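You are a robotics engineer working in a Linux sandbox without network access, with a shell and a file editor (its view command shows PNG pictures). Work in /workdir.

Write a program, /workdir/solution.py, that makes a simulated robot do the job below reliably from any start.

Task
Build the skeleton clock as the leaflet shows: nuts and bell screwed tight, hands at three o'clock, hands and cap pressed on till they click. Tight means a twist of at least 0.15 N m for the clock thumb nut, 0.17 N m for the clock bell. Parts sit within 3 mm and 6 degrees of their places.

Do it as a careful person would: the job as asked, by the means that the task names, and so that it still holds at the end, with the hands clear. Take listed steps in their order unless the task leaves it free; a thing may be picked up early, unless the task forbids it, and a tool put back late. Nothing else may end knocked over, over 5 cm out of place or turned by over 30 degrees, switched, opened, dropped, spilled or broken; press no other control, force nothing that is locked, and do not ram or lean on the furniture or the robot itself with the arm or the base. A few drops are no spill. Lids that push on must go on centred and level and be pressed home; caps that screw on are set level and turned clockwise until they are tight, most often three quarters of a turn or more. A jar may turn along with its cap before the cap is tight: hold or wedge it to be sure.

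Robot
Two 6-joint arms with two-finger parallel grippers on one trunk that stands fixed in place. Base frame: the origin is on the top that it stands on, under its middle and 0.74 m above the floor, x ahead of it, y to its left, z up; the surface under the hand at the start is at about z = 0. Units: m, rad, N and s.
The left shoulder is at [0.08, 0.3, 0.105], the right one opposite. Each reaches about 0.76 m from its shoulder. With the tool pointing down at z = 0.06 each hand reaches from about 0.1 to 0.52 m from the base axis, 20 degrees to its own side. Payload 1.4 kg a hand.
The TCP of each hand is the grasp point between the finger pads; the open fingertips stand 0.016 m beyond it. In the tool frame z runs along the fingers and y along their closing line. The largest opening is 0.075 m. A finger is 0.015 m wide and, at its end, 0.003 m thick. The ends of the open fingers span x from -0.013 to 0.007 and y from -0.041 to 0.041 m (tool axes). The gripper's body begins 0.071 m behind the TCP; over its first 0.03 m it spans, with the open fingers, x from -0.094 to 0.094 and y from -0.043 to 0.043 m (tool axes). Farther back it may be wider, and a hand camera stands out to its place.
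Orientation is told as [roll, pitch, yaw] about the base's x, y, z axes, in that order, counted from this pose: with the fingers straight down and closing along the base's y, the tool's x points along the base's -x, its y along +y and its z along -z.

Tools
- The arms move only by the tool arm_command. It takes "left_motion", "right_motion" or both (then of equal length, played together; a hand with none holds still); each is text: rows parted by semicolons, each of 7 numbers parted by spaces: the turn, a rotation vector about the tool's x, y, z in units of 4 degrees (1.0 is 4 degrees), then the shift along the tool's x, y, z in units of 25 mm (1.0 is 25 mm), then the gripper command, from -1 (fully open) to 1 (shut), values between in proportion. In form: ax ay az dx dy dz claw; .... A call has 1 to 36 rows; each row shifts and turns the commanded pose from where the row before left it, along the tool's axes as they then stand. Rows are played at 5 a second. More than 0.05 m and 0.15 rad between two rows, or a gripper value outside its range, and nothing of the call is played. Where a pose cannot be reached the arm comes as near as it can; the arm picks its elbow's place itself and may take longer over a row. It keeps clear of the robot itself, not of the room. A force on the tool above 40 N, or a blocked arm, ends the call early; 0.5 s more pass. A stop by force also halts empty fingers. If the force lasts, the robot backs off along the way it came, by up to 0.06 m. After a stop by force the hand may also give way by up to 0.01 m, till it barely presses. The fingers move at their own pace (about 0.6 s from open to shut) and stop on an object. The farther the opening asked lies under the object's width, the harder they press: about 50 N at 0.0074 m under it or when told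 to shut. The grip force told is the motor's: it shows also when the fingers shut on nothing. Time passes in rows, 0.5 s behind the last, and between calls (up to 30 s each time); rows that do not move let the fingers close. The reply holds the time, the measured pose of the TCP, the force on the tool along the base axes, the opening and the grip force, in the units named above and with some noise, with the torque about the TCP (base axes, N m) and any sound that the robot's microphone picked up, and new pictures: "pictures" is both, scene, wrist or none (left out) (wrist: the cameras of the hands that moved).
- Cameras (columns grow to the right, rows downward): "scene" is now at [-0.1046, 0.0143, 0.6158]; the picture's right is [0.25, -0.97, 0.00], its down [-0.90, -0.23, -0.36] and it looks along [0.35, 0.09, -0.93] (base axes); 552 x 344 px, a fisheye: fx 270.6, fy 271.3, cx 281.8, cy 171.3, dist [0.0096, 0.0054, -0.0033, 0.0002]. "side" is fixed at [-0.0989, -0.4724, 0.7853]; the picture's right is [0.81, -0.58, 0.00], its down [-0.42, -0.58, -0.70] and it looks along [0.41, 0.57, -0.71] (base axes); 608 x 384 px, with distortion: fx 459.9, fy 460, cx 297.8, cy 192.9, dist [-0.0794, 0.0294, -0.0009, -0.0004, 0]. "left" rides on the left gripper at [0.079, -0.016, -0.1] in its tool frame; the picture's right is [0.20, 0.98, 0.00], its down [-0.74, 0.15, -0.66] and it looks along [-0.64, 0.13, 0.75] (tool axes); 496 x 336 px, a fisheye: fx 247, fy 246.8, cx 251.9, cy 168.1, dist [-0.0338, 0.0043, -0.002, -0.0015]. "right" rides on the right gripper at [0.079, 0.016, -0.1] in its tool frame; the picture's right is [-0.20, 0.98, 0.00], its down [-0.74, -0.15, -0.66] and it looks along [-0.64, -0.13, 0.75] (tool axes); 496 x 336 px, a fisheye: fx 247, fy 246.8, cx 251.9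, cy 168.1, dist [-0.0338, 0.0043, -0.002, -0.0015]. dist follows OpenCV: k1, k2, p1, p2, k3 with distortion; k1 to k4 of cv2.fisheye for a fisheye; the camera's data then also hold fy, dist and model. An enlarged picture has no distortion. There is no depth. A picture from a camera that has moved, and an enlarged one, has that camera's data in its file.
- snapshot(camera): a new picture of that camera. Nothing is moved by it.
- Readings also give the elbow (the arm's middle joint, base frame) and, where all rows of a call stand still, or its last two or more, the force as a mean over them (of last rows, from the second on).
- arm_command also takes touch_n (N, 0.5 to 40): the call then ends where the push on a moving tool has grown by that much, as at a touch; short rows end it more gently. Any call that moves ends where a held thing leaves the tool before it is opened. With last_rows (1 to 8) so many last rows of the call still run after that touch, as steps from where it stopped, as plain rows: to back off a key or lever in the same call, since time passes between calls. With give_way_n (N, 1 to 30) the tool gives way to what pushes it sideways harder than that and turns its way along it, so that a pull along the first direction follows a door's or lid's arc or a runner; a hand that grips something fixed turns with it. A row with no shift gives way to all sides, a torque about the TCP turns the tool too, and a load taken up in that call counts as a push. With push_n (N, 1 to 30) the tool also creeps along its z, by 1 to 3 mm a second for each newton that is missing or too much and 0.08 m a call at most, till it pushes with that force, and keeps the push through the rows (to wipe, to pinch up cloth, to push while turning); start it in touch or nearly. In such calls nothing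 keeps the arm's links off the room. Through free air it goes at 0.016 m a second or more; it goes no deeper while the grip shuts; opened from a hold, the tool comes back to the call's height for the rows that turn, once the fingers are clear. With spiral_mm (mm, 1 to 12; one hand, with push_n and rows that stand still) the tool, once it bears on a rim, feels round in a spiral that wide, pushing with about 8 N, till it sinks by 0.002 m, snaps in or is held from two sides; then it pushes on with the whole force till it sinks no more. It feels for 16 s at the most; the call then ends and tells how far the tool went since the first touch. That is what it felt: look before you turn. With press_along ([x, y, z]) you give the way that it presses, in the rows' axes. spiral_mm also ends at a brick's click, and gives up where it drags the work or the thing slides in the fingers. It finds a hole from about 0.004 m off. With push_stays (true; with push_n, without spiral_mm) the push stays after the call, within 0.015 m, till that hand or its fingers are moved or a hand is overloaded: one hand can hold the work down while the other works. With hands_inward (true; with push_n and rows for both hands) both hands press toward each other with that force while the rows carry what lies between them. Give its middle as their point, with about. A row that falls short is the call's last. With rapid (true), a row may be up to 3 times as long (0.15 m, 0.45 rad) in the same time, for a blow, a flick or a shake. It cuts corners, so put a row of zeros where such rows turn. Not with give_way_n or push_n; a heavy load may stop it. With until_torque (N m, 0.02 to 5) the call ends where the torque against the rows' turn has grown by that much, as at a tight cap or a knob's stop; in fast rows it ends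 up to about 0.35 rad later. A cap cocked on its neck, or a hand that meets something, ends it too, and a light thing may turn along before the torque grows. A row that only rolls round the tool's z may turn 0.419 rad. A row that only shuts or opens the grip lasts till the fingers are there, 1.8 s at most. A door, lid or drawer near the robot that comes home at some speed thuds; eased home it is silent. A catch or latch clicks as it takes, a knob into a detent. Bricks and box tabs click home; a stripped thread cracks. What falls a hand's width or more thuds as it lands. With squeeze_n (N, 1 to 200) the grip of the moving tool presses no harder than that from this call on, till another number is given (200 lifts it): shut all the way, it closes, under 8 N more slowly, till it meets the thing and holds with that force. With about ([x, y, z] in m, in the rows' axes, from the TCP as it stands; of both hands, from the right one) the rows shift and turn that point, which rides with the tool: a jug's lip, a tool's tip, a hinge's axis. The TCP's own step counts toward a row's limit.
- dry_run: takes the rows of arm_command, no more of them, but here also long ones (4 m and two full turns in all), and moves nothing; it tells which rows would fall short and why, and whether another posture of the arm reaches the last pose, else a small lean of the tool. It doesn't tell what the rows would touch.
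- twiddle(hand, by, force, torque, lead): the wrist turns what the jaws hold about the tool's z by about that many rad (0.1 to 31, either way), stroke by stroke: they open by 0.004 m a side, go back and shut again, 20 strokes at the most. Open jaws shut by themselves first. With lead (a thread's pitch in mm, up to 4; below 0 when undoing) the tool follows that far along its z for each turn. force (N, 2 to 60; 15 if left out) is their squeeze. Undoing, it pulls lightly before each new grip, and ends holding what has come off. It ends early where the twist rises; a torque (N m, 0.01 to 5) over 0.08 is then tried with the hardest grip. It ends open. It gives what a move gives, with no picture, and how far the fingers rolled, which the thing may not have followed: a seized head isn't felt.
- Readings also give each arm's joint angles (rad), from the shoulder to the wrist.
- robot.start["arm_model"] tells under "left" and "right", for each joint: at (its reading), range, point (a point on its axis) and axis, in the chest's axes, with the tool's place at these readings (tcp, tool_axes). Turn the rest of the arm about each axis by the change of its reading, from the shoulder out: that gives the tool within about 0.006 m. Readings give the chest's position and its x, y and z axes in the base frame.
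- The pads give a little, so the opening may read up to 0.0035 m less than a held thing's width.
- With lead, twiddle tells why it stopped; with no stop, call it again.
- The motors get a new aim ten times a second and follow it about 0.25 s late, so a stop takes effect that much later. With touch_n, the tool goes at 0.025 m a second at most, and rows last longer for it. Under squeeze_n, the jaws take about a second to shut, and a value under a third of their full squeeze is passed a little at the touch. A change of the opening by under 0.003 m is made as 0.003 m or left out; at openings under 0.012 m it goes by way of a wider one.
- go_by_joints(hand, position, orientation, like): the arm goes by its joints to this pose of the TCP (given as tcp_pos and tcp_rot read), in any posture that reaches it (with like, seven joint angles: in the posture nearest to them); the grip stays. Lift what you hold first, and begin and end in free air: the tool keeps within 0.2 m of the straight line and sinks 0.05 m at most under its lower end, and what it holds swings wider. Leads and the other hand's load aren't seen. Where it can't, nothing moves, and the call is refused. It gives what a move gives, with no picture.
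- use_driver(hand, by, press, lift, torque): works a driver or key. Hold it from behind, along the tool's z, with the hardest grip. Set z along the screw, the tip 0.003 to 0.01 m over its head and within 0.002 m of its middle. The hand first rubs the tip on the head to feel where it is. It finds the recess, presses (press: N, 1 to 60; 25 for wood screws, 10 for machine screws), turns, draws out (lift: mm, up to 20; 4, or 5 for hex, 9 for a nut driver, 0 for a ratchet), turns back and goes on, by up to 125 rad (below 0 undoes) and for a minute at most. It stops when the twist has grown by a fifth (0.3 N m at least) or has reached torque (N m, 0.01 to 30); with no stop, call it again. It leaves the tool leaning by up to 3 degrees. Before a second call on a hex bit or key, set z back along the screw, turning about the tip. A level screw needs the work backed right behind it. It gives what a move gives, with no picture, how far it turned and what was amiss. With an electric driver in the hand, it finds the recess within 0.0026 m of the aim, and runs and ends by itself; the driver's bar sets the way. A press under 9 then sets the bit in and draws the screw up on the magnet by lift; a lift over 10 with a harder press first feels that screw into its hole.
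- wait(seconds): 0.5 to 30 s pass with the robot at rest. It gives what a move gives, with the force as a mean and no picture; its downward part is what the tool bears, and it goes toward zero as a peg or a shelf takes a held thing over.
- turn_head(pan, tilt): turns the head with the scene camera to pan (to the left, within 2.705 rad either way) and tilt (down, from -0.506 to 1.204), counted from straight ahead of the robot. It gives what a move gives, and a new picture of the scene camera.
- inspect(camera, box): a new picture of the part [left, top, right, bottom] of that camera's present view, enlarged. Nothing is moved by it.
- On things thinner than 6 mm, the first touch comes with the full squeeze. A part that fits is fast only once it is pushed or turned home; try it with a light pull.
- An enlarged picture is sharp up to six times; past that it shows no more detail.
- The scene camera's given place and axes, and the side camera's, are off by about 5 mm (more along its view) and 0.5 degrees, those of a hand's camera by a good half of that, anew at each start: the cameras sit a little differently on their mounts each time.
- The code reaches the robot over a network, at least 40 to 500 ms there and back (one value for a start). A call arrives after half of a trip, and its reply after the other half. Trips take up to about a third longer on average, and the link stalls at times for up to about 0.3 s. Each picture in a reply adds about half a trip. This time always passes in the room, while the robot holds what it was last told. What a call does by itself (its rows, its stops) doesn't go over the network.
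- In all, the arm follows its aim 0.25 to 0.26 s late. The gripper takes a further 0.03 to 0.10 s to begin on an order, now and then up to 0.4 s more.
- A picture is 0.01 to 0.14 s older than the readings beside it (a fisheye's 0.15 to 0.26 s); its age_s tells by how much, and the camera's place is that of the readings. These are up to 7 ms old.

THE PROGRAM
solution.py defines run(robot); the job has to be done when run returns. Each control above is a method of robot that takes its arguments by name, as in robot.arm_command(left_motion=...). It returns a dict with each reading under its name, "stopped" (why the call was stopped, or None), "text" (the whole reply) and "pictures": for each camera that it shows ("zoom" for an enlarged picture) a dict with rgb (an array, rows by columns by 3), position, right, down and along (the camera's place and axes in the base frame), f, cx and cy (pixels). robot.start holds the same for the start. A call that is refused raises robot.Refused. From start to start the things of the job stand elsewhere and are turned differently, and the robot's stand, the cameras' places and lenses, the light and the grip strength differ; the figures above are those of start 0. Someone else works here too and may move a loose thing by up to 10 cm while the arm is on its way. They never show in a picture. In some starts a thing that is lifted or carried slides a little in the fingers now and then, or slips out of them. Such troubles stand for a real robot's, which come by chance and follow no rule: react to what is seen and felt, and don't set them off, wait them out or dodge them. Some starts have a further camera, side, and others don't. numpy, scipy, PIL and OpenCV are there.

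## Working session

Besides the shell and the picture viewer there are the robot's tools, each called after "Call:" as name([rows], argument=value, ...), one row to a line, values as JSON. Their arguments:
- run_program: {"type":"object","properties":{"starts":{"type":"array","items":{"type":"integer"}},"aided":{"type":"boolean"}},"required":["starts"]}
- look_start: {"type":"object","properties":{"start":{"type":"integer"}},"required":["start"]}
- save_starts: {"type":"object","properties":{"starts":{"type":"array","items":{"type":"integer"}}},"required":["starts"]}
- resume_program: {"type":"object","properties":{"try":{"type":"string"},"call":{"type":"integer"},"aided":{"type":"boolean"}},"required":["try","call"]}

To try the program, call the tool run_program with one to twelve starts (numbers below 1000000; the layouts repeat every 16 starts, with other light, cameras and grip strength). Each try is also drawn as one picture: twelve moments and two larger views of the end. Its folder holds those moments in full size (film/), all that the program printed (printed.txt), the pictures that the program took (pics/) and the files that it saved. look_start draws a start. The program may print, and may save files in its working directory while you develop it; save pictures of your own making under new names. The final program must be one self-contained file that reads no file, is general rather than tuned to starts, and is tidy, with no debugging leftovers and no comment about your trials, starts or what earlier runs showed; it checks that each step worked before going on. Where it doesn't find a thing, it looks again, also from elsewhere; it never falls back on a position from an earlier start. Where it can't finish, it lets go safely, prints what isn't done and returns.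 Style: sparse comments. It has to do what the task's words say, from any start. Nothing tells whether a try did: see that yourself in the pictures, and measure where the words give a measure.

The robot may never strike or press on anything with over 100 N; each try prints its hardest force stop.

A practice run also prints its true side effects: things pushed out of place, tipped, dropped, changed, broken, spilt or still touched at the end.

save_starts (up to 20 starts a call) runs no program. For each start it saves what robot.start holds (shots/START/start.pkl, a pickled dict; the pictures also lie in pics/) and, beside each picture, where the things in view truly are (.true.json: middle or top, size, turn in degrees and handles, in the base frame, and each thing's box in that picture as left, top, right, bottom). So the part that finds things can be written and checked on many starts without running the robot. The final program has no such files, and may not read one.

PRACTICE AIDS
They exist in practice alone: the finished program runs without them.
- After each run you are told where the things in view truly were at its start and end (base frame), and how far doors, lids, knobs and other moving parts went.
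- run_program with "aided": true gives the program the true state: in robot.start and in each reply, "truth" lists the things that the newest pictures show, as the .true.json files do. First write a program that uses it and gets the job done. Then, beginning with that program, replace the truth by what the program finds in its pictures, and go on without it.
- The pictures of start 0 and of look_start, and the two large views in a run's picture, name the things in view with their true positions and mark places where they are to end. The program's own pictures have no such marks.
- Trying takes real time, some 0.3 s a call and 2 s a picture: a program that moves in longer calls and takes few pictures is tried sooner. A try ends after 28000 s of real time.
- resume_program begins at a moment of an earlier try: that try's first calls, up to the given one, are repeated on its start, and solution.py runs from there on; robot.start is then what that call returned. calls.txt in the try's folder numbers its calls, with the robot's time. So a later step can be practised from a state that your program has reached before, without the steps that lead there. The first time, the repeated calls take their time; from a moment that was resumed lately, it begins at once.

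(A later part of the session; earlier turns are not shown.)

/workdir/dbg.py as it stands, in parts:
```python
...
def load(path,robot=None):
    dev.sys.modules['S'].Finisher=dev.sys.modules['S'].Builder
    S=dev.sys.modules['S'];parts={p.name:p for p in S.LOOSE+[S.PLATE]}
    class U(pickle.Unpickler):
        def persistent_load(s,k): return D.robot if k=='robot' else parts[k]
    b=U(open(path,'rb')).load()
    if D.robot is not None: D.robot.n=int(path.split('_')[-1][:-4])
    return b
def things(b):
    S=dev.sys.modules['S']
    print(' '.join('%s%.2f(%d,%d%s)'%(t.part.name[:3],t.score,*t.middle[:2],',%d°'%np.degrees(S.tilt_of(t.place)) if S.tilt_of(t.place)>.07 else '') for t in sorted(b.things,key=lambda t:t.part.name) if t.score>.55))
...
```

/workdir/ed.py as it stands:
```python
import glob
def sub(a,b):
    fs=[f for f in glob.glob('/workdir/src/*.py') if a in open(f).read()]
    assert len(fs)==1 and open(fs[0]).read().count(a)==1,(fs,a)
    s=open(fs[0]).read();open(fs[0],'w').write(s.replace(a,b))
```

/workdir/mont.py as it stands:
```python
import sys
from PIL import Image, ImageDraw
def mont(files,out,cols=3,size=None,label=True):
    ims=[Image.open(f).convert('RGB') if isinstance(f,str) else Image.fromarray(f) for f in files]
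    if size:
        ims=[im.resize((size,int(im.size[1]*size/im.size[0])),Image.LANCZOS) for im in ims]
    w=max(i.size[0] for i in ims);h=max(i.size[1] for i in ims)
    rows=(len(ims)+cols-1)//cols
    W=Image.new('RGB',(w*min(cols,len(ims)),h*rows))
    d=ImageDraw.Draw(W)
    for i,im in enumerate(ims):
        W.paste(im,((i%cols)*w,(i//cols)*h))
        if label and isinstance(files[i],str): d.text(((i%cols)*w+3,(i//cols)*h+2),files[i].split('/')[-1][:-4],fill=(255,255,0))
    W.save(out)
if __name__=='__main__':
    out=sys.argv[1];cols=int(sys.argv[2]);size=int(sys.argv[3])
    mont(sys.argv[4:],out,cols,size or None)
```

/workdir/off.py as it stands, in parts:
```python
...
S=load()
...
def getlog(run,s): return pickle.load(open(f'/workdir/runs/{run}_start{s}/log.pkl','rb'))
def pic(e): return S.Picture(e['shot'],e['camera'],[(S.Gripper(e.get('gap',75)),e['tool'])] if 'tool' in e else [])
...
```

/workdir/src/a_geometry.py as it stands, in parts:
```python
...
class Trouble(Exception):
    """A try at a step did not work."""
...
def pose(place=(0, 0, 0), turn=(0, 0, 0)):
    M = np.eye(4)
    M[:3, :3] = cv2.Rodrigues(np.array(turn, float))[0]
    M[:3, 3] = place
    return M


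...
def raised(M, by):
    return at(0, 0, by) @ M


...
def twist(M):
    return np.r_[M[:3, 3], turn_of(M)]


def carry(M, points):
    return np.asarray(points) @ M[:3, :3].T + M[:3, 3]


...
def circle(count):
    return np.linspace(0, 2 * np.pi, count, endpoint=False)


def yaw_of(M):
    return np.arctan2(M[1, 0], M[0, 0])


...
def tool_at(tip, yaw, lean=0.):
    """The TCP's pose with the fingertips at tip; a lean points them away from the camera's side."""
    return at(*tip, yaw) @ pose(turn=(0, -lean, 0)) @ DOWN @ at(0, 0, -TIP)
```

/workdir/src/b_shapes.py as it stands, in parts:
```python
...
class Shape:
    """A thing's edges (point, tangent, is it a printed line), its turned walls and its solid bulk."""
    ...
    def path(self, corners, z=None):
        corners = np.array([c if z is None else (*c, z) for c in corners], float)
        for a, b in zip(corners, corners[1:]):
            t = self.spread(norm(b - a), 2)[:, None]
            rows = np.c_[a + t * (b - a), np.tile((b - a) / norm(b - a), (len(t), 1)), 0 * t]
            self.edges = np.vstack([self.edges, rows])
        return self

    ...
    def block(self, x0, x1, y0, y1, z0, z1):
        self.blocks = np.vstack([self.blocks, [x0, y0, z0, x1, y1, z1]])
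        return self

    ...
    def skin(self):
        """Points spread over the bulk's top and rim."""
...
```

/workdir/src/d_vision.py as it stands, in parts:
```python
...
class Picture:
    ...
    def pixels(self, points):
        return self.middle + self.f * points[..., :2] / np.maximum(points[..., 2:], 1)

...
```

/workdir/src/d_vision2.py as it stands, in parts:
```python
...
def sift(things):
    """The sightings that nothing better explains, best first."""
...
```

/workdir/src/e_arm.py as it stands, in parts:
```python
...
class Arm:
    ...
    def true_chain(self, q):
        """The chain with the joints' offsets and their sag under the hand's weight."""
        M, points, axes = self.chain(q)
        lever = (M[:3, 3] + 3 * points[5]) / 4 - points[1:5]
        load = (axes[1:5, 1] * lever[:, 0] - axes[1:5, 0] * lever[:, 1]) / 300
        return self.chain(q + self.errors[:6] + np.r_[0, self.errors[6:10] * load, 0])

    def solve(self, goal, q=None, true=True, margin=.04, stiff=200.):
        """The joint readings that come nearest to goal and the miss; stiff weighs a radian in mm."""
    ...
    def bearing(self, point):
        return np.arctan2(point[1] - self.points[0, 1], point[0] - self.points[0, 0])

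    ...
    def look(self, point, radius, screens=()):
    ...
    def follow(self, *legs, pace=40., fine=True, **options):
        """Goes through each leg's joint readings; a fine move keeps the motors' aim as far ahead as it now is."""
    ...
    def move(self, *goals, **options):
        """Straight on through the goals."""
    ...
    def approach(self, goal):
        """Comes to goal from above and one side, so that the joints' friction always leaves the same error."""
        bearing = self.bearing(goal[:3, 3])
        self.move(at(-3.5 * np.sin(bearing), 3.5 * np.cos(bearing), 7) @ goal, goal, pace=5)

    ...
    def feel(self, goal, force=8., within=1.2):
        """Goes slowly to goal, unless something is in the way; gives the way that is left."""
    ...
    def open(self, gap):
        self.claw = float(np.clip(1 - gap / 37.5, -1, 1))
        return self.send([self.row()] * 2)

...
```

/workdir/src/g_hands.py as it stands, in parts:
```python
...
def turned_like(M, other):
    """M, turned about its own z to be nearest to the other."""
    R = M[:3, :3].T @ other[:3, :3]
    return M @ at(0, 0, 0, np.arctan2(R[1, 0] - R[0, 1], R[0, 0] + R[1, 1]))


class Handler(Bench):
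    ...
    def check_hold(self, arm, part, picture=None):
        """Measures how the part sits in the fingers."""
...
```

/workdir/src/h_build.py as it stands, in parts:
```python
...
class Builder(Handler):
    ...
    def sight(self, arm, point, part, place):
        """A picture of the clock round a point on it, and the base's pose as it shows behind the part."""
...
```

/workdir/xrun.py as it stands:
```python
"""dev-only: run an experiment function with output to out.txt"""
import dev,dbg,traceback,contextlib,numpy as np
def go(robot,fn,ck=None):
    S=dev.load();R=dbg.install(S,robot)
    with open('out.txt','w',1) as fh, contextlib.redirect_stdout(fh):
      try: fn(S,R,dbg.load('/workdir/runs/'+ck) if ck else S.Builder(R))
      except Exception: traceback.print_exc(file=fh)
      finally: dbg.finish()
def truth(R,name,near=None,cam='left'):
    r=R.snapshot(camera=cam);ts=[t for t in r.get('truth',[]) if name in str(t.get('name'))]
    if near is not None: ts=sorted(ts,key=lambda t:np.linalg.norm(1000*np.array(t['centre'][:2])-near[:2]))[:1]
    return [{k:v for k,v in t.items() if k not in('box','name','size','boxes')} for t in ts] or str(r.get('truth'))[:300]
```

View /workdir/runs/035_start5/film.png

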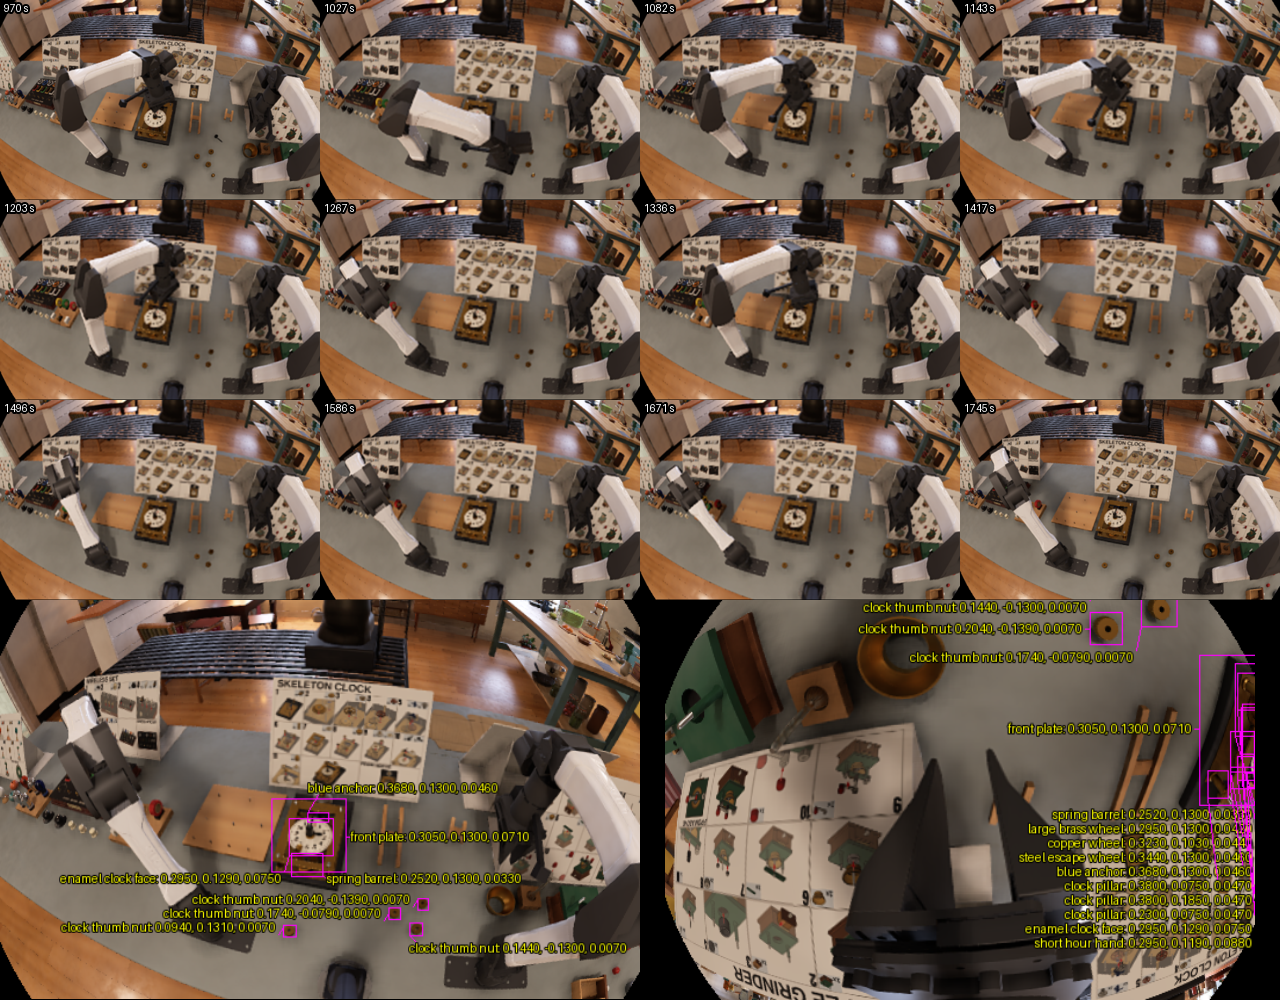

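View /workdir/v/a.png

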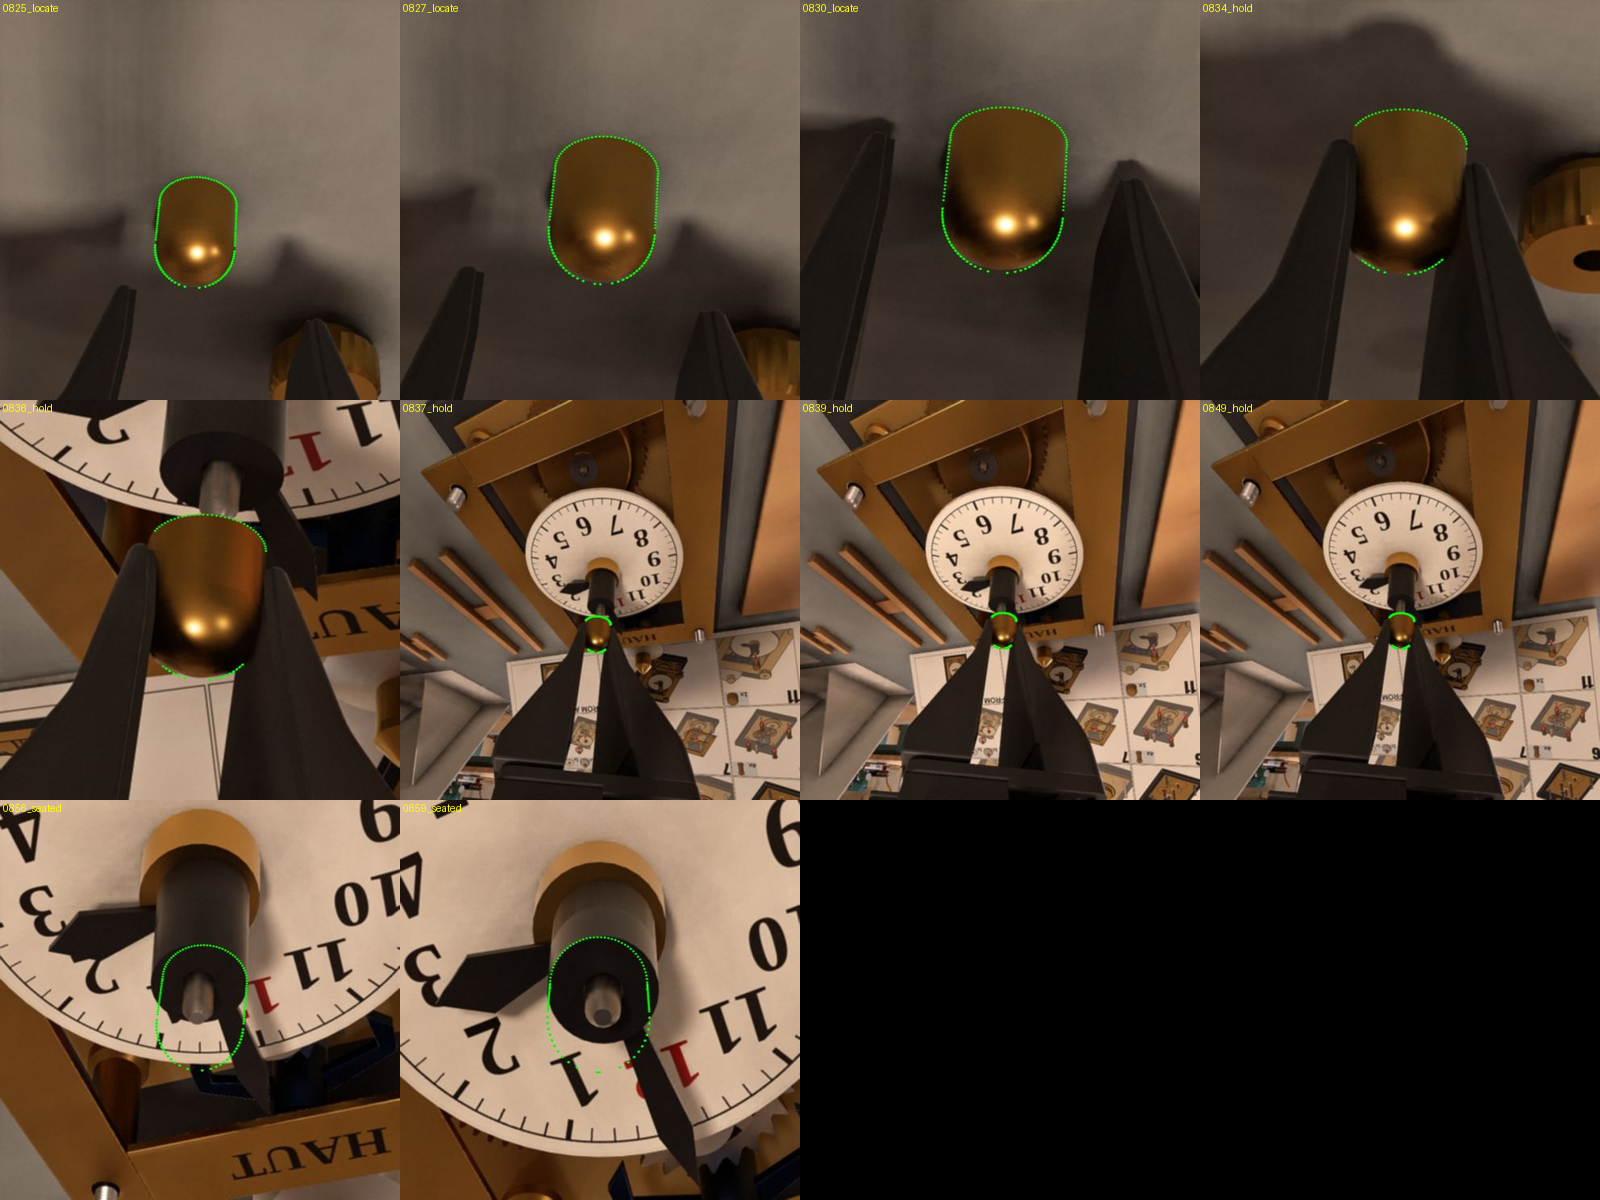

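```bash
cd /workdir; cat > solution.py <<'E'
import sys; sys.path.insert(0,'/workdir')
import xrun,dbg,numpy as np
def main(S,R,b):
    A=b.left;rng=np.random.default_rng(0);f=S.ff
    tip=S.carry(b.base,(0,0,104));G=S.tool_at(tip,A.bearing(tip)+.3,.4)
    b.go(A,G)
    d=np.array([12,-12,-12,20,20,30])/1000
    q0=A.solve(G)[0]
    for j in range(6):
        e=np.zeros(6);e[j]=d[j];print('joint',j,f(A.true_chain(q0+e)[0][:3,3]-G[:3,3]))
    def jt(k,pace=5):
        def go(g):
            q=A.solve(g,A.q)[0];A.follow([q+k*d],[q],pace=pace)
        return go
    for name,go in (('cart',A.approach),('j1',jt(1)),('j2',jt(2)),('j2slow',jt(2,2)),('plain',lambda g:A.move(g,pace=5))):
        print(name)
        for i in range(7):
            g=G@S.pose(rng.normal(0,.7,3),rng.normal(0,.004,3));go(g)
            q1=A.q.copy();p=A.look(S.carry(b.base,(0,0,50)),90)
            fit=S.Fit(b.clock,b.base@b.drift,[p],(3,3,3,.015,.015,.02),2)
            qa=A.solve(A.aim,A.q,true=False)[0]
            print('  dq',f(1000*(A.q-A.solve(g,A.q)[0]),0),'lagq',f(1000*(qa-A.q),0),'creep',f(1000*(A.q-q1),0),'miss',f(S.carry(A.tool,(0,0,16))-S.carry(g,(0,0,16))),'seen',f(S.carry(fit.pose,(0,0,88))-S.carry(b.base,(0,0,88))))
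def run(robot): xrun.go(robot,main,'034_start5/ck_18_822.pkl')
E
```

```text
(no output)
```

Call:
resume_program(try="034_start5", call=822)

```text
start 5: the program ran to its end; ended at 1188 s after 71 calls; force stops 0; side effects: none; picture: runs/036_start5/film.png
truly, at the start (base frame, m): spring barrel middle [0.274, 0.519, 0.008], turned 80.0 degrees; large brass wheel middle [0.174, 0.284, 0.017], turned -20.0 degrees; copper wheel middle [0.122, 0.411, 0.019], turned -8.0 degrees; steel escape wheel middle [0.539, 0.474, 0.021], turned 23.0 degrees; blue anchor middle [0.277, 0.368, 0.031], turned -56.0 degrees; clock pillar middle [0.349, 0.59, 0.022], turned -111.0 degrees; clock pillar middle [0.353, 0.409, 0.032], turned -94.0 degrees; clock pillar middle [0.437, 0.302, 0.032], turned -4.0 degrees; clock pillar middle [0.381, 0.541, 0.022], turned -10.0 degrees; front plate middle [0.38, -0.055, 0.014], turned -90.0 degrees; enamel clock face middle [0.424, -0.231, 0.015], turned -102.0 degrees; clock thumb nut middle [0.094, 0.131, 0.007], turned 161.0 degrees; clock thumb nut middle [0.174, -0.079, 0.007], turned 45.0 degrees; clock thumb nut middle [0.204, -0.139, 0.007], turned -9.0 degrees; clock thumb nut middle [0.144, -0.13, 0.007], turned 125.0 degrees; short hour hand middle [0.206, -0.209, 0.005], turned -109.0 degrees
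truly, at the end (base frame, m): spring barrel middle [0.252, 0.13, 0.033], turned -147.0 degrees; large brass wheel middle [0.295, 0.13, 0.042], turned 38.0 degrees; copper wheel middle [0.323, 0.103, 0.044], turned -145.0 degrees; steel escape wheel middle [0.344, 0.13, 0.046], turned -23.0 degrees; blue anchor middle [0.368, 0.13, 0.046], turned -90.0 degrees; clock pillar middle [0.23, 0.185, 0.047], turned -142.0 degrees; clock pillar middle [0.38, 0.075, 0.047], turned -142.0 degrees; clock pillar middle [0.38, 0.185, 0.047], turned -21.0 degrees; clock pillar middle [0.23, 0.075, 0.047], turned -86.0 degrees; front plate middle [0.305, 0.13, 0.071], turned -90.0 degrees; enamel clock face middle [0.295, 0.129, 0.075], turned -90.0 degrees; clock thumb nut middle [0.094, 0.131, 0.007], turned 161.0 degrees; clock thumb nut middle [0.174, -0.079, 0.007], turned 45.0 degrees; clock thumb nut middle [0.204, -0.139, 0.007], turned -9.0 degrees; clock thumb nut middle [0.144, -0.13, 0.007], turned 125.0 degrees; short hour hand middle [0.295, 0.119, 0.088], turned -89.0 degrees
```

```bash
cd /workdir; cat runs/036_start5/out.txt | cut -c1-170 | head -60
```

```text
joint 0 [-2.1 -2.9 0.0]
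joint 1 [-0.4 0.3 3.3]
joint 2 [2.1 -1.6 3.6]
joint 3 [-3.8 2.8 -0.9]
joint 4 [2.0 2.7 0.2]
joint 5 [-0.4 -1.3 0.0]
cart
  dq [0 6 -6 3 -0 -2] lagq [3 -17 -5 -9 11 12] creep [-1 0 -2 1 -1 -1] miss [0.6 -0.5 -0.2] seen [0.9 0.7 -0.3]
  dq [-1 0 -1 0 5 5] lagq [5 -17 -4 -9 7 7] creep [-1 -0 -0 1 -1 -0] miss [0.8 0.6 0.4] seen [1.2 1.7 -0.1]
  dq [-1 1 -6 5 6 6] lagq [5 -18 2 -14 1 1] creep [-0 2 -4 3 -1 0] miss [0.9 0.6 1.5] seen [0.3 0.1 -0.7]
  dq [1 -2 4 -5 5 6] lagq [4 -16 -2 -9 -5 -5] creep [-1 1 -1 0 -1 -1] miss [0.6 0.2 -0.5] seen [0.7 0.6 -0.8]
  dq [-0 -5 6 -1 -5 -2] lagq [5 -11 -8 -8 0 -3] creep [-0 1 -2 2 -1 -1] miss [-1.4 0.2 -0.3] seen [0.4 0.3 -0.5]
  dq [5 -4 -3 -1 3 -0] lagq [0 -7 -5 -7 -3 -2] creep [0 1 -2 2 -0 1] miss [0.1 -1.1 2.1] seen [0.3 0.5 -0.7]
  dq [-3 7 -4 6 1 5] lagq [3 -14 -1 -13 -4 -7] creep [-0 1 -1 0 -0 -0] miss [0.4 1.0 -1.1] seen [1.1 0.5 -0.7]
j1
  dq [-1 -4 4 -2 -4 3] lagq [4 -10 -5 -11 -0 -10] creep [-1 1 -2 1 -1 -0] miss [-0.9 -0.1 -0.0] seen [1.1 1.2 -0.9]
  dq [3 5 -2 3 2 0] lagq [1 -15 -2 -14 -2 -10] creep [-1 1 -1 1 -2 -1] miss [-0.4 -0.4 -0.7] seen [0.9 1.7 -0.7]
  dq [-1 -5 1 -0 -0 4] lagq [2 -9 -3 -14 -2 -13] creep [-1 -1 0 -0 0 -1] miss [-0.2 0.1 1.3] seen [1.2 1.5 -1.0]
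  dq [0 -1 3 -5 1 -6] lagq [2 -9 -6 -8 -3 -7] creep [-0 -0 -1 0 -1 -1] miss [0.7 -0.0 -0.4] seen [1.3 1.3 -1.3]
  dq [-1 4 -1 1 -1 2] lagq [3 -12 -5 -9 -2 -9] creep [-1 0 -0 -1 -2 -2] miss [0.3 -0.0 -0.7] seen [1.0 1.0 -0.8]
  dq [1 1 -2 4 0 3] lagq [2 -13 -4 -12 -2 -12] creep [-1 1 -1 1 -1 -1] miss [-0.6 0.0 0.1] seen [1.1 1.4 -0.9]
  dq [1 -4 4 -5 1 -3] lagq [1 -9 -8 -7 -3 -9] creep [1 1 -1 1 1 1] miss [-0.0 -0.2 0.1] seen [1.1 1.5 -1.0]
j2
  dq [-3 3 -3 2 -2 -0] lagq [4 -11 -5 -9 -2 -8] creep [-1 0 -0 -1 -1 -1] miss [0.5 0.3 0.0] seen [1.4 1.6 -1.0]
  dq [-1 2 -4 5 3 -0] lagq [4 -13 -1 -14 -4 -8] creep [-1 2 -2 1 -3 -1] miss [0.3 0.7 0.6] seen [1.1 1.4 -0.8]
  dq [3 1 3 -1 -1 0] lagq [1 -14 -4 -12 -3 -8] creep [-0 2 -2 2 -1 1] miss [-1.0 -0.7 -1.2] seen [1.4 1.1 -0.8]
  dq [0 -2 -0 0 1 -0] lagq [1 -12 -4 -13 -4 -8] creep [-2 -0 -1 1 -2 -2] miss [0.1 0.2 0.5] seen [1.4 1.5 -0.8]
  dq [-1 1 1 -1 0 -0] lagq [2 -12 -6 -11 -4 -8] creep [-1 1 -1 0 -1 -1] miss [0.2 0.2 -0.5] seen [1.1 1.4 -1.0]
  dq [-2 4 -3 -1 0 -2] lagq [4 -16 -3 -10 -4 -6] creep [-2 2 -2 -0 -2 -1] miss [1.2 -0.2 -0.2] seen [1.6 1.5 -1.1]
  dq [-2 -1 -1 0 -5 -1] lagq [6 -15 -1 -11 0 -4] creep [1 1 -2 2 -1 1] miss [0.0 -0.1 0.6] seen [1.0 1.4 -0.9]
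j2slow
  dq [1 -2 -1 1 5 3] lagq [5 -13 -1 -11 -4 -7] creep [-1 0 -2 2 -1 -1] miss [0.2 0.3 1.0] seen [1.4 1.6 -0.6]
  dq [1 -1 2 0 1 0] lagq [3 -12 -3 -11 -5 -7] creep [-0 0 -1 0 -1 0] miss [-0.6 0.1 -0.4] seen [1.2 1.4 -0.9]
  dq [2 2 0 0 4 2] lagq [1 -14 -3 -12 -9 -10] creep [-1 0 -1 -0 -2 -1] miss [-0.1 0.1 -0.6] seen [1.5 1.4 -0.7]
  dq [-3 0 1 -1 -4 -4] lagq [4 -14 -4 -11 -5 -6] creep [-0 0 -1 2 0 0] miss [0.1 0.1 -0.5] seen [1.0 1.4 -0.7]
  dq [-2 -2 2 -1 -1 4] lagq [6 -12 -7 -9 -4 -9] creep [-0 1 -1 2 -1 -0] miss [-0.1 0.4 -0.2] seen [1.2 1.6 -0.8]
  dq [-1 5 -4 -2 -1 -1] lagq [6 -18 -3 -8 -2 -9] creep [-1 2 -2 1 -2 -1] miss [1.2 -0.9 -0.2] seen [1.2 1.5 -0.8]
  dq [1 1 2 -3 0 1] lagq [5 -19 -5 -5 -3 -10] creep [0 0 -0 -1 -1 1] miss [0.0 -0.5 -0.7] seen [1.4 1.2 -0.9]
plain
  dq [1 -1 4 -6 2 -0] lagq [4 -18 -8 1 -4 -10] creep [-1 -0 -1 1 -2 -1] miss [0.6 -0.3 -0.5] seen [0.7 1.6 -0.3]
  dq [-2 8 -1 -0 -1 -3] lagq [7 -26 -8 2 -4 -7] creep [-1 -1 0 -0 -2 -1] miss [0.7 0.4 -2.1] seen [1.1 1.4 -0.2]
  dq [-2 -4 -1 -4 -4 -5] lagq [9 -22 -6 6 1 -2] creep [-1 -1 -0 0 -2 -2] miss [1.1 -0.5 1.6] seen [0.8 1.2 -0.5]
  dq [-0 -3 2 2 -5 -6] lagq [10 -19 -8 4 5 4] creep [-2 -0 -2 2 -2 -1] miss [-1.2 0.3 0.1] seen [1.3 1.7 -0.4]
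  dq [6 -0 2 1 5 -2] lagq [4 -19 -10 3 1 5] creep [-0 0 -1 2 -2 -1] miss [-0.9 -0.2 -0.4] seen [0.2 0.4 -0.5]
  dq [-3 -0 1 -3 -5 0] lagq [7 -18 -11 5 6 5] creep [-0 1 -2 1 -1 -0] miss [0.2 -0.2 -0.2] seen [1.4 1.6 -0.6]
  dq [-1 -1 -0 -5 -7 -3] lagq [8 -17 -11 11 13 8] creep [-1 2 -3 1 -0 -1] miss [0.6 -1.5 0.7] seen [1.0 0.8 -0.5]
```

```bash
cd /workdir; cat mos.py | head -40; cat truth.py; python -c "
import pickle;b=pickle.load(open('bases.pkl','rb'));print(type(b));print({k:[round(float(x)) for x in v[:2,3]] for k,v in b.items()} if isinstance(b,dict) else b[:2])"; ls runs/ | tr '\n' ' '; cat off.py
```

```text
from vis0 import *
from mont import mont
import sys
def logof(s): return pickle.load(open(f'runs/{"008" if s<8 else "009"}_start{s}/log.pkl','rb'))
def top(log,tags,res=.001,z=0.01,x0=-.1,x1=.78,y0=-.45,y1=.8):
    X,Y=np.meshgrid(np.arange(x1,x0,-res),np.arange(y1,y0,-res),indexing='ij');P=np.dstack([X,Y,np.full_like(X,z)])
    out=np.zeros(X.shape+(3,),np.uint8);best=np.zeros(X.shape)
    for e in log:
        if e['tag'] not in tags: continue
        p=Pic(e['pic']);u=p.px(ap(inv(p.C),P)).astype(np.float32);w=np.minimum(u,551-u).min(2)
        im=cv2.remap(p.rgb,u,None,cv2.INTER_LINEAR);m=w>best;out[m]=im[m];best[m]=w[m]
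    return out
if __name__=='__main__':
    mont([top(logof(int(s)),('tile0',),res=.0014) for s in sys.argv[1:]],'v/a.png',2)
import json,glob,pickle
def truth(s):
    T={}
    for f in glob.glob(f'/workdir/shots/{s}/pics/*.true.json'):
        for t in json.load(open(f))['things']:
            T[(t['name'],tuple(t['centre']))]=t
    return list(T.values())
<class 'list'>
[array([[ 9.99998124e-01, -1.71083178e-03, -9.07890146e-04,
         2.91290106e+02],
       [ 1.71331985e-03,  9.99994760e-01,  2.74683848e-03,
         1.25577630e+02],
       [ 9.03186010e-04, -2.74838883e-03,  9.99995815e-01,
         2.73083953e+01],
       [ 0.00000000e+00,  0.00000000e+00,  0.00000000e+00,
         1.00000000e+00]]), array([[ 9.99997952e-01, -1.97900074e-03, -4.22974006e-04,
         2.93170795e+02],
       [ 1.98222165e-03,  9.99967963e-01,  7.75521094e-03,
         1.81701856e+02],
       [ 4.07612887e-04, -7.75603349e-03,  9.99969838e-01,
         1.99184957e+01],
       [ 0.00000000e+00,  0.00000000e+00,  0.00000000e+00,
         1.00000000e+00]])]
002_start5 003_start5 004_start0 005_start0 006_start0 007_start0 008_start0 008_start1 008_start2 008_start3 008_start4 008_start5 008_start6 008_start7 009_start10 009_start11 009_start12 009_start13 009_start14 009_start15 009_start8 009_start9 010_start0 011_start0 012_start0 013_start0 014_start0 014_start12 014_start14 014_start7 015_start18 015_start19 015_start21 015_start24 015_start25 015_start26 015_start29 016_start0 017_start0 017_start3 018_start0 018_start5 019_start5 020_start0 020_start10 020_start3 020_start5 021_start5 022_start5 023_start5 024_start5 025_start5 026_start5 027_start5 028_start5 029_start5 030_start5 031_start5 032_start5 033_start5 034_start5 035_start5 036_start5 from dev import *
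from mont import mont
from truth import truth
import time
S=load()
class Fake:
    def __init__(s,n): s.start=pickle.load(open(f'/workdir/shots/{n%16}/start.pkl','rb'))
def getlog(run,s): return pickle.load(open(f'/workdir/runs/{run}_start{s}/log.pkl','rb'))
def pic(e): return S.Picture(e['shot'],e['camera'],[(S.Gripper(e.get('gap',75)),e['tool'])] if 'tool' in e else [])
def tw(M): return S.twist(M)*[1,1,1,57.3,57.3,57.3]
def bench(s,log):
    b=S.Bench(Fake(s));e=[e for e in log if e['tag']=='bench'][0];b.base,b.leaflet=e['base'],e['leaflet'];b.left.errors,b.right.errors=e['errors']
    return b
```

```bash
cd /workdir; cat > m2.py <<'E'
from off import *
import sys
L=[('014',0),('014',7),('014',12),('014',14)]+[('015',s) for s in (18,19,21,24,25,26,29)]
pts=[]
for run,s in L:
    log=getlog(run,s);e=[e for e in log if e['tag']=='bench'][0];B=e['base']
    print(s,B[:2,3].round(),round(np.degrees(S.yaw_of(B)),1),S.carry(S.inv(B),e['leaflet'][:3,3]).round())
    for t in truth(s%16): pts.append(S.carry(S.inv(B),1000*np.array(t['centre'])))
def top(run,s,res=1.25):
    log=getlog(run,s);B=[e for e in log if e['tag']=='bench'][0]['base']
    U,V=np.meshgrid(np.arange(420,-380,-res),np.arange(760,-620,-res),indexing='ij');Pw=S.carry(B,np.dstack([U,V,0*U-15]))
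    out=np.zeros(U.shape+(3,),np.uint8);best=np.zeros(U.shape)
    for e in log:
        if 'shot' not in e or not str(e['tag']).startswith(('tile','cell')): continue
        p=pic(e);c=S.carry(S.inv(p.camera),Pw);u=p.pixels(c).astype(np.float32);w=np.minimum(u,495-u).min(2)*(c[...,2]>20)
        im=cv2.remap(e['shot']['rgb'],u,None,cv2.INTER_LINEAR);m=w>best;out[m]=im[m];best[m]=w[m]
    px=lambda u,v:(int((760-v)/res),int((420-u)/res))
    for u in range(-300,401,100): cv2.line(out,px(u,760),px(u,-620),(90,90,200),1);cv2.putText(out,str(u),px(u,755),0,.45,(255,255,0))
    for v in range(-600,701,100): cv2.line(out,px(420,v),px(-380,v),(90,90,200),1);cv2.putText(out,str(v),px(400,v),0,.45,(255,255,0))
    for q in pts: cv2.circle(out,px(*q[:2]),3,(0,255,0),-1)
    return out
print({e['tag'] for e in log})
cv2.imwrite('v/a.png',np.vstack([top('015',21),top('015',26)])[...,::-1])
E
python m2.py
```

```text
0 [282. 130.] -0.4 [245.  -5. -25.]
7 [301. 230.] 0.3 [240. -27. -25.]
12 [291. 127.] -0.4 [245. -11. -25.]
14 [279.  81.] 0.0 [235.  -9. -25.]
18 [302. 230.] -1.0 [249.   3. -25.]
19 [296. 125.] -0.8 [227. -61. -25.]
21 [309. 127.] -1.1 [204. -39. -25.]
24 [292. 127.] -0.5 [239.   3. -25.]
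25 [315. 129.] 0.2 [226.  10. -25.]
26 [289. 230.] -1.1 [236. -16. -25.]
29 [302. 234.] 0.5 [230. -27. -25.]
{'bench', 'sights', 'tile', 'leaflet'}
```

View /workdir/v/a.png

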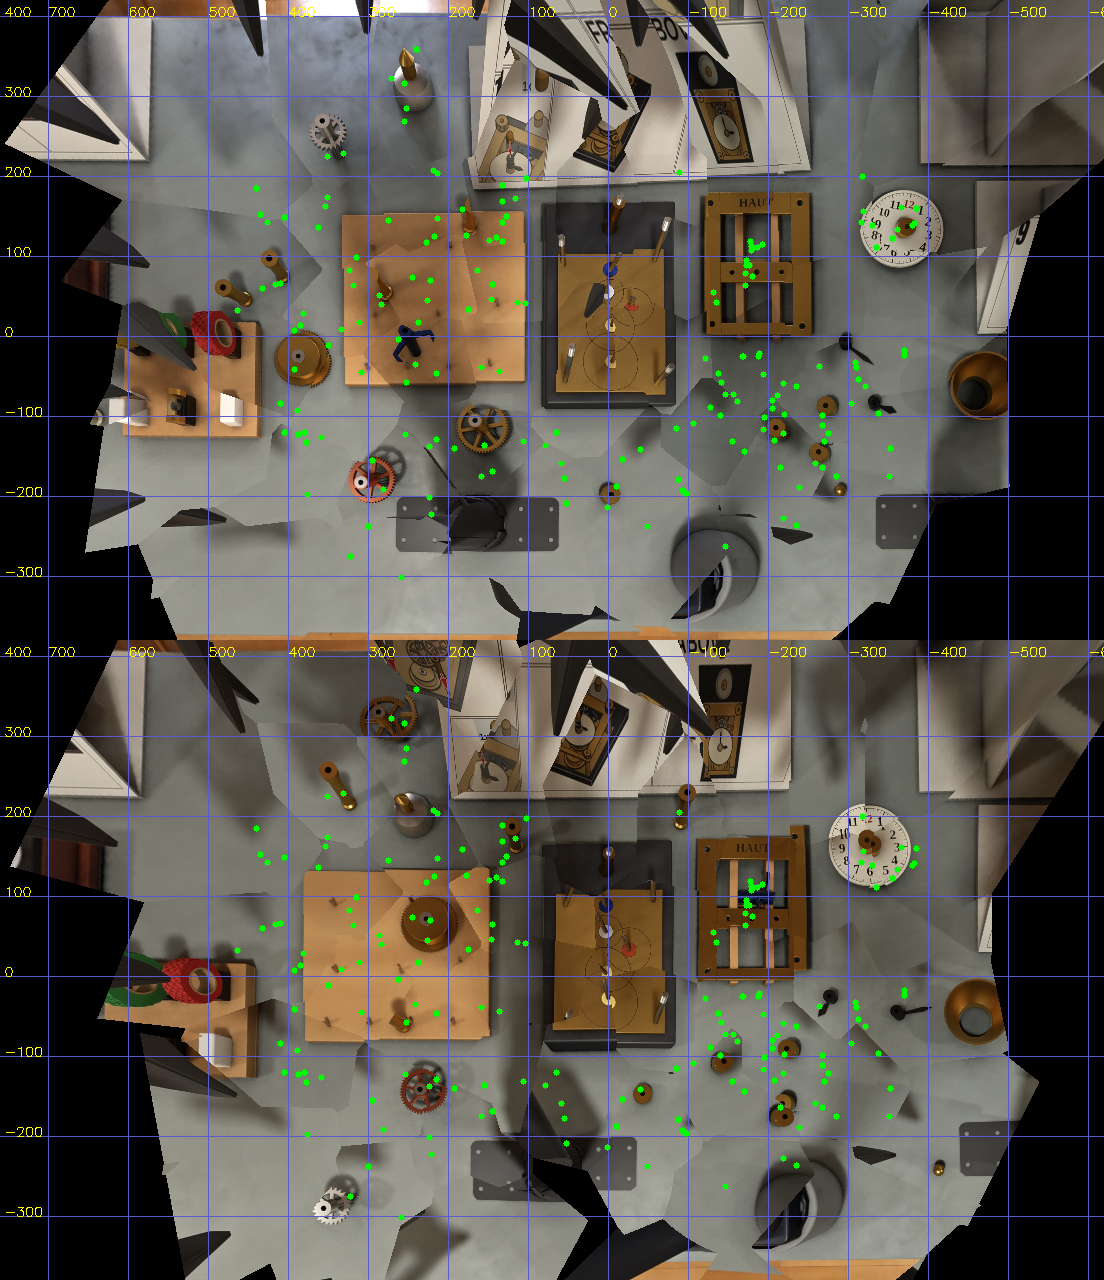

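```bash
cd /workdir; for s in 0 10 3; do echo == $s; grep -v -E '_base|as much as was asked|_locate|dry_run|miss' runs/020_start$s/out.txt | grep -n -i -E -B3 -A1 'left the tool|slipped' | cut -c1-210 | head -24; done; echo; grep -h _hold runs/020_start{0,3,5,10}/out.txt | awk '{gsub(/[\[\]]/,"");n=NF; if (sqrt($(n-6)^2+$(n-5)^2+$(n-4)^2)>2.5 || $(n-3)^2+$(n-2)^2>9) print}' | head -30
```

```text
== 0
== 10
22-   203 shut tip [611.6 493.0 26.8] lag [-9.1 3.3 -3.8] F [9.2 3.8 0.7] M [-0.03 0.03 -0.01] gap 15.1 
23-   0205_hold brass  0.91/232 [-2.1 -0.4 -0.3 0.1 0.2 0.0] tilt2
24-   STOP (0, 0, None) 26.1 q [-0.36  0.73  0.7   1.21  1.46 -0.2 ] elbow 57.0 tip [541. 466. 148.] goal [ 0.31 -0.47  2.07  0.97  1.61  0.06] least 57 [[0.244, 0.3691, 0.3022]]
25:Trying again: stopped in row 6 (left hand): the held thing left the tool; the commanded pose is now the measured one.
26-plan brass wheel [708. 495.  36.] 0.54 tilt 89 merit 0.0 0.0
--
49-Trying again: a pose is out of reach.
50-plan brass wheel [279. 653.  47.] 0.87 tilt 62 merit 0.27 lean 1.00
51-   STOP (75, 75, None) -3.0 q [-1.1   0.86  0.73  1.49  1.55  0.45] elbow 57.0 tip [280. 678.  75.] goal [-1.25  0.84  0.83  1.47  1.13  0.02] least 57 [[0.16, 0.497, 0.277]]
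52:Trying again: stopped in row 3 (left hand): the held thing left the tool; the commanded pose is now the measured one.
53-plan brass wheel [279. 653.  47.] 0.87 tilt 62 merit 0.0 0.0
== 3

   0515_hold pillar 0.56/199 2.0 7.6 -2.9 -3.0 -4.6 -0.0 tilt87
```

```bash
cd /workdir; grep -v -E '_base|as much as was asked|dry_run|miss' runs/020_start0/out.txt | grep -n -A12 'plan anchor' | cut -c1-170 | head -24; echo; sed -n 15,30p <(grep -v -E '_base|as much as was asked|dry_run|miss' runs/020_start10/out.txt) | cut -c1-200; grep -h -i -E 'heard|thud' runs/020_start*/out.txt | head -5
```

```text
78:plan anchor [350. 378.  27.] 0.61 tilt 1 merit 0.87 lean 0.10
79-   0295_locate anchor 0.11/283 [16.0 -18.2 4.9 -0.6 -0.0 -6.5] tilt0
80-Trying again: the anchor is not where it was.
81:plan anchor [289. 318.  21.] 0.76 tilt 67 merit 0.0 0.0
82-   bare [130.  20.   0.] 1048 0.202
83-   bare [355. 305.   0.] 1048 1.0
84-   bare [340. 365.   0.] 1048 0.998
85-   bare [355. 335.   0.] 1048 0.998
86-   bare [340. 395.   0.] 1048 1.0
87-   bare [100.  20.   0.] 1048 0.226
88-   bare [370. 275.   0.] 1048 0.75
89-   bare [250. 515.   0.] 1048 0.344
90-   bare [115.   5.   0.] 1048 0.0
91-   0325_locate anchor 0.34/339 [5.6 -6.1 -12.7 0.8 -0.7 0.0] tilt68
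92-Trying again: the anchor is not where it was.
93:plan anchor [320. 330.  24.] 0.68 tilt 60 merit 0.0 0.0
94-   bare [115.   5.   0.] 1048 0.0
95-   0332_locate anchor 0.34/340 [6.5 3.6 2.6 1.5 -4.3 -0.7] tilt65
96-Trying again: the anchor is not where it was.
97:plan anchor [307. 330.  23.] 0.7 tilt 57 merit 0.0 0.0
98-   bare [355. 305.   0.] 1048 1.0
99-   bare [115.  20.   0.] 1048 0.224
100-   bare [340. 365.   0.] 1048 0.999
101-   bare [355. 335.   0.] 1048 0.999

   164 entered -0.4 tip [244.9 228.2 41.0] lag [-2.5 -1.4 0.3] F [4.0 -0.1 1.2] M [-0.05 0.07 0.02] gap 51.1 
   165 lowered 1.7 tip [245.1 228.8 31.0] lag [-2.8 -1.5 2.2] F [0.4 -1.0 3.7] M [0.09 0.20 0.01] gap 51.1 
   0170_seated barrel 0.84/308 [1.2 1.2 1.4 0.1 -0.3 -0.0] tilt0
== checkpoint 01 170 t=252 cpu=160
plan brass wheel [607. 495.  15.] 0.87 tilt 1 merit 0.84 lean 0.55
   0173_locate brass  0.82/319 [8.6 -3.0 4.5 -0.3 -1.1 -0.0] tilt1
   0177_locate brass  0.91/318 [-4.8 -3.0 -0.8 0.0 0.5 0.0] tilt1
   183 blocked tip [612.4 490.2 34.0] lag [0.0 0.0 0.0] F [-6.9 -2.2 -0.3] M [0.07 -0.06 0.03] gap 28.1 stopped in row 2 (left hand): the force 
Trying again: something is in the way by the brass wheel.
plan brass wheel [611. 489.  18.] 0.87 tilt 1 merit 0.75 lean 0.70
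   0187_locate brass  0.40/318 [-21.1 3.2 -2.5 0.6 3.3 -0.0] tilt4
Trying again: the brass wheel is not where it was.
plan brass wheel [609. 492.  14.] 0.77 tilt 1 merit 0.83 lean 0.55
   0192_locate brass  0.89/317 [7.6 1.7 5.7 -0.2 -1.2 -0.0] tilt0
   0196_locate brass  0.89/318 [-3.7 -0.2 -0.5 0.1 0.2 0.0] tilt1
   0201_locate brass  0.89/304 [-0.8 -1.0 -0.8 0.1 0.0 0.0] tilt1
```

```bash
cd /workdir; python - <<'E'
from ed import sub
sub('''        """Comes to goal from above and one side, so that the joints' friction always leaves the same error."""
        bearing = self.bearing(goal[:3, 3])
        self.move(at(-3.5 * np.sin(bearing), 3.5 * np.cos(bearing), 7) @ goal, goal, pace=5)
''','''        """Comes down to goal with every joint moving one set way, so that their friction always leaves the same error."""
        q, miss = self.solve(goal, self.q, margin=.005)
        if miss > 2:
            raise Trouble('a pose is out of reach')
        self.follow([np.clip(q + (.014, -.012, -.022, .02, .022, .03), *self.limits.T)], [q], pace=5)
''')
sub('''        if fit.score > .4:
            self.hold = inv(arm.tool) @ fit.pose
''','''        if fit.score > .4:
            ray, back = fit.pose[:3, 3] - picture.camera[:3, 3], (guess - fit.pose)[:3, 3]
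            blur = (.02 + .25 * norm(ray) / picture.f) * norm(ray) / max(part.radius, part.height / 2)
            slide = .5 + norm(np.cross(back, ray)) / norm(ray)
            self.hold = inv(arm.tool) @ at(*ray * (back @ ray) / (ray @ ray) * blur ** 2 / (blur ** 2 + slide ** 2)) @ fit.pose
''')
sub('''    def line_up(self, arm, part, seat, rise):
        """Brings the held part to just over its pin, by sight; gives the seat's pose as seen."""
        for gap in 3, 2, 2, 2, 2, 2, None:
            picture, base = self.sight(arm, carry(seat, UP * rise * .6), part, arm.tool @ self.hold)
            self.check_hold(arm, part, picture)
            goal = base @ seat
            miss = twist(inv(raised(goal, rise)) @ arm.tool @ self.hold)
            print('   miss', miss[:3].round(2), np.degrees(miss[3:]).round(2))  #DBG
            if not gap or norm(miss[:2]) < .55 and miss[2] < 4.5 and norm(miss[3:5]) < .012 and abs(miss[5]) * part.keyed < .012:
                return goal
            arm.approach(raised(goal, rise + gap) @ inv(self.hold))

    def enter(self, arm, part, seat, rise):
        """Gets the held part over the tip of its pin."""
        for _ in range(5):
            goal = self.line_up(arm, part, seat, rise)
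            left = arm.feel(raised(goal, max(rise - 7, -1)) @ inv(self.hold), 6, 2.5)
            st(arm, f'entered {left:.1f}')  #DBG
            if left < 3:
                return goal
            arm.move(raised(goal, rise + 6) @ inv(self.hold), pace=8)
        raise Trouble(f'the {part.name} does not go onto its pin')

    def thread(self, arm, part, seat, rises):
        """Lowers the held part down its pins till it rests."""
        for rise, onward in zip(rises, (*rises[1:], -8)):
            goal = self.enter(arm, part, seat, rise)
            left = arm.feel(raised(goal, onward + 7) @ inv(self.hold), 8, 2)
            st(arm, f'lowered {left:.1f}')  #DBG
''','''    def gauge(self, arm, part, seat, rise):
        """The seat's pose as seen, and how far off it the held part is."""
        picture, base = self.sight(arm, carry(seat, UP * rise * .6), part, arm.tool @ self.hold)
        self.check_hold(arm, part, picture)
        miss = twist(inv(base @ seat) @ arm.tool @ self.hold)
        print('   miss', miss[:3].round(2), np.degrees(miss[3:]).round(2))  #DBG
        return base @ seat, miss

    def line_up(self, arm, part, seat, rise, free):
        """Brings the held part to just over its pins, by sight; if not free, it is on one of them already."""
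        for gap in 3, 2, 2, 2, 2, 2, 2, 2, None:
            goal, miss = self.gauge(arm, part, seat, rise)
            steady = not free or gap != 3 and norm(miss[:2]) < (.55 if gap else 1)
            if not gap or steady and miss[2] < rise + 4.5 and norm(miss[3:5]) < .012 and abs(miss[5]) * part.keyed < .012:
                return goal
            over = raised(goal, rise + gap) @ inv(self.hold)
            arm.approach(over) if free else arm.move(over, pace=5)

    def enter(self, arm, part, seat, rise, free):
        """Gets the held part over the tip of its pin; after a miss, it tries a little nearer or farther."""
        for shift in 0, 0, .9, -.9, 1.6, -1.6:
            sightline = turned_like(np.eye(4), inv(self.base) @ arm.tool @ DOWN)[:3, 0]
            goal = self.line_up(arm, part, at(*shift * free * sightline) @ seat, rise, free)
            arm.feel(raised(goal, max(rise - 8, -1.5)) @ inv(self.hold), 6, 2)
            goal, miss = self.gauge(arm, part, seat, rise)
            st(arm, f'entered {rise - miss[2]:.1f}')  #DBG
            if miss[2] < max(rise - 3.5, 1.8) and norm(miss[:2]) < 2:
                return goal
            arm.move(raised(arm.tool, rise + 5 - miss[2]), pace=8)
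        raise Trouble(f'the {part.name} does not go onto its pin')

    def thread(self, arm, part, seat, rises):
        """Lowers the held part down its pins till it rests."""
        for rise, onward in zip(rises, (*rises[1:], -8)):
            goal = self.enter(arm, part, seat, rise, rise == rises[0])
            if rise > 8:
                left = arm.feel(raised(goal, onward + 7) @ inv(self.hold), 8, 2)
                st(arm, f'lowered {left:.1f}')  #DBG
''')
sub('''    kits = Shape().block(-115, 40, 445, 520, 0, 55).block(-105, -15, -500, -420, 0, 45).block(-130, 0, -590, -510, 0, 130)
    sheets = [carry(M, SHEET) for M in (at(5, -669), at(365, -600, 0, np.pi), at(235, 795))]
    return np.vstack([kits.skin(), *sheets]) - DECK * UP
''','''    sheets = [carry(M, SHEET) for M in (at(5, -669), at(365, -600, 0, np.pi), at(235, 795))]
    return np.vstack([KITS.skin(), *sheets]) - DECK * UP
''')
sub('''

def neighbours():''','''KITS = Shape().block(-122, 18, 440, 470, 0, 20).block(-110, 30, 470, 640, 0, 80)
KITS.block(-105, -15, -500, -420, 0, 45).block(-130, 0, -590, -510, 0, 130)


def neighbours():''')
sub('''                    u, v, _ = carry(inv(self.base), thing.middle)
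                    behind, aside, up = carry(inv(self.leaflet), thing.middle)
                    if not (-92 < u < 168 and abs(v) < 84 or behind > .56 * up - 4 and abs(aside) < 225):
                        self.things.append(thing)
        self.things = sift(self.things)
''','''                    known = any(ghost.part is part and norm(ghost.middle - thing.middle) < 20 for ghost in self.ghosts)
                    if self.on_bench(thing.middle) and (thing.score > .78 or not known):
                        self.things.append(thing)
        self.things = sift(self.things)

    def on_bench(self, point):
        """Whether the point is clear of the clock, the leaflets and the other kits."""
        u, v, _ = carry(inv(self.base), point)
        behind, aside, up = carry(inv(self.leaflet), point)
        taken = [(-92, -84, 168, 84), (-130, 435, 25, 900), (-900, 560, 900, 900), (-110, -900, -5, -420),
                 (-900, -900, 900, -470), (220, -900, 900, -390)]
        return not (behind > .56 * up - 4 and abs(aside) < 225 or any(a < u < c and b < v < d for a, b, c, d in taken))
''')
sub("self.things, self.kits = [], neighbours()","self.things, self.ghosts, self.kits = [], [], neighbours()")
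E
grep -n "self.forget(thing)" src/*.py; python -c "
import json;print(json.load(open('/workdir/shots/3/pics/000_scene.true.json'))['things'][5])"
```

```text
src/g_hands.py:126:                self.forget(thing)
src/g_hands.py:144:        self.forget(thing)
src/g_hands.py:211:            self.forget(thing)
src/g_hands.py:252:            self.forget(thing)
{'name': 'clock pillar', 'centre': [0.252, 0.34, 0.032], 'size': [0.018, 0.018, 0.044], 'yaw': -96.0, 'tilt': 0, 'foot_top_z': [0.01, 0.054], 'box': [137, 127, 150, 141]}
```

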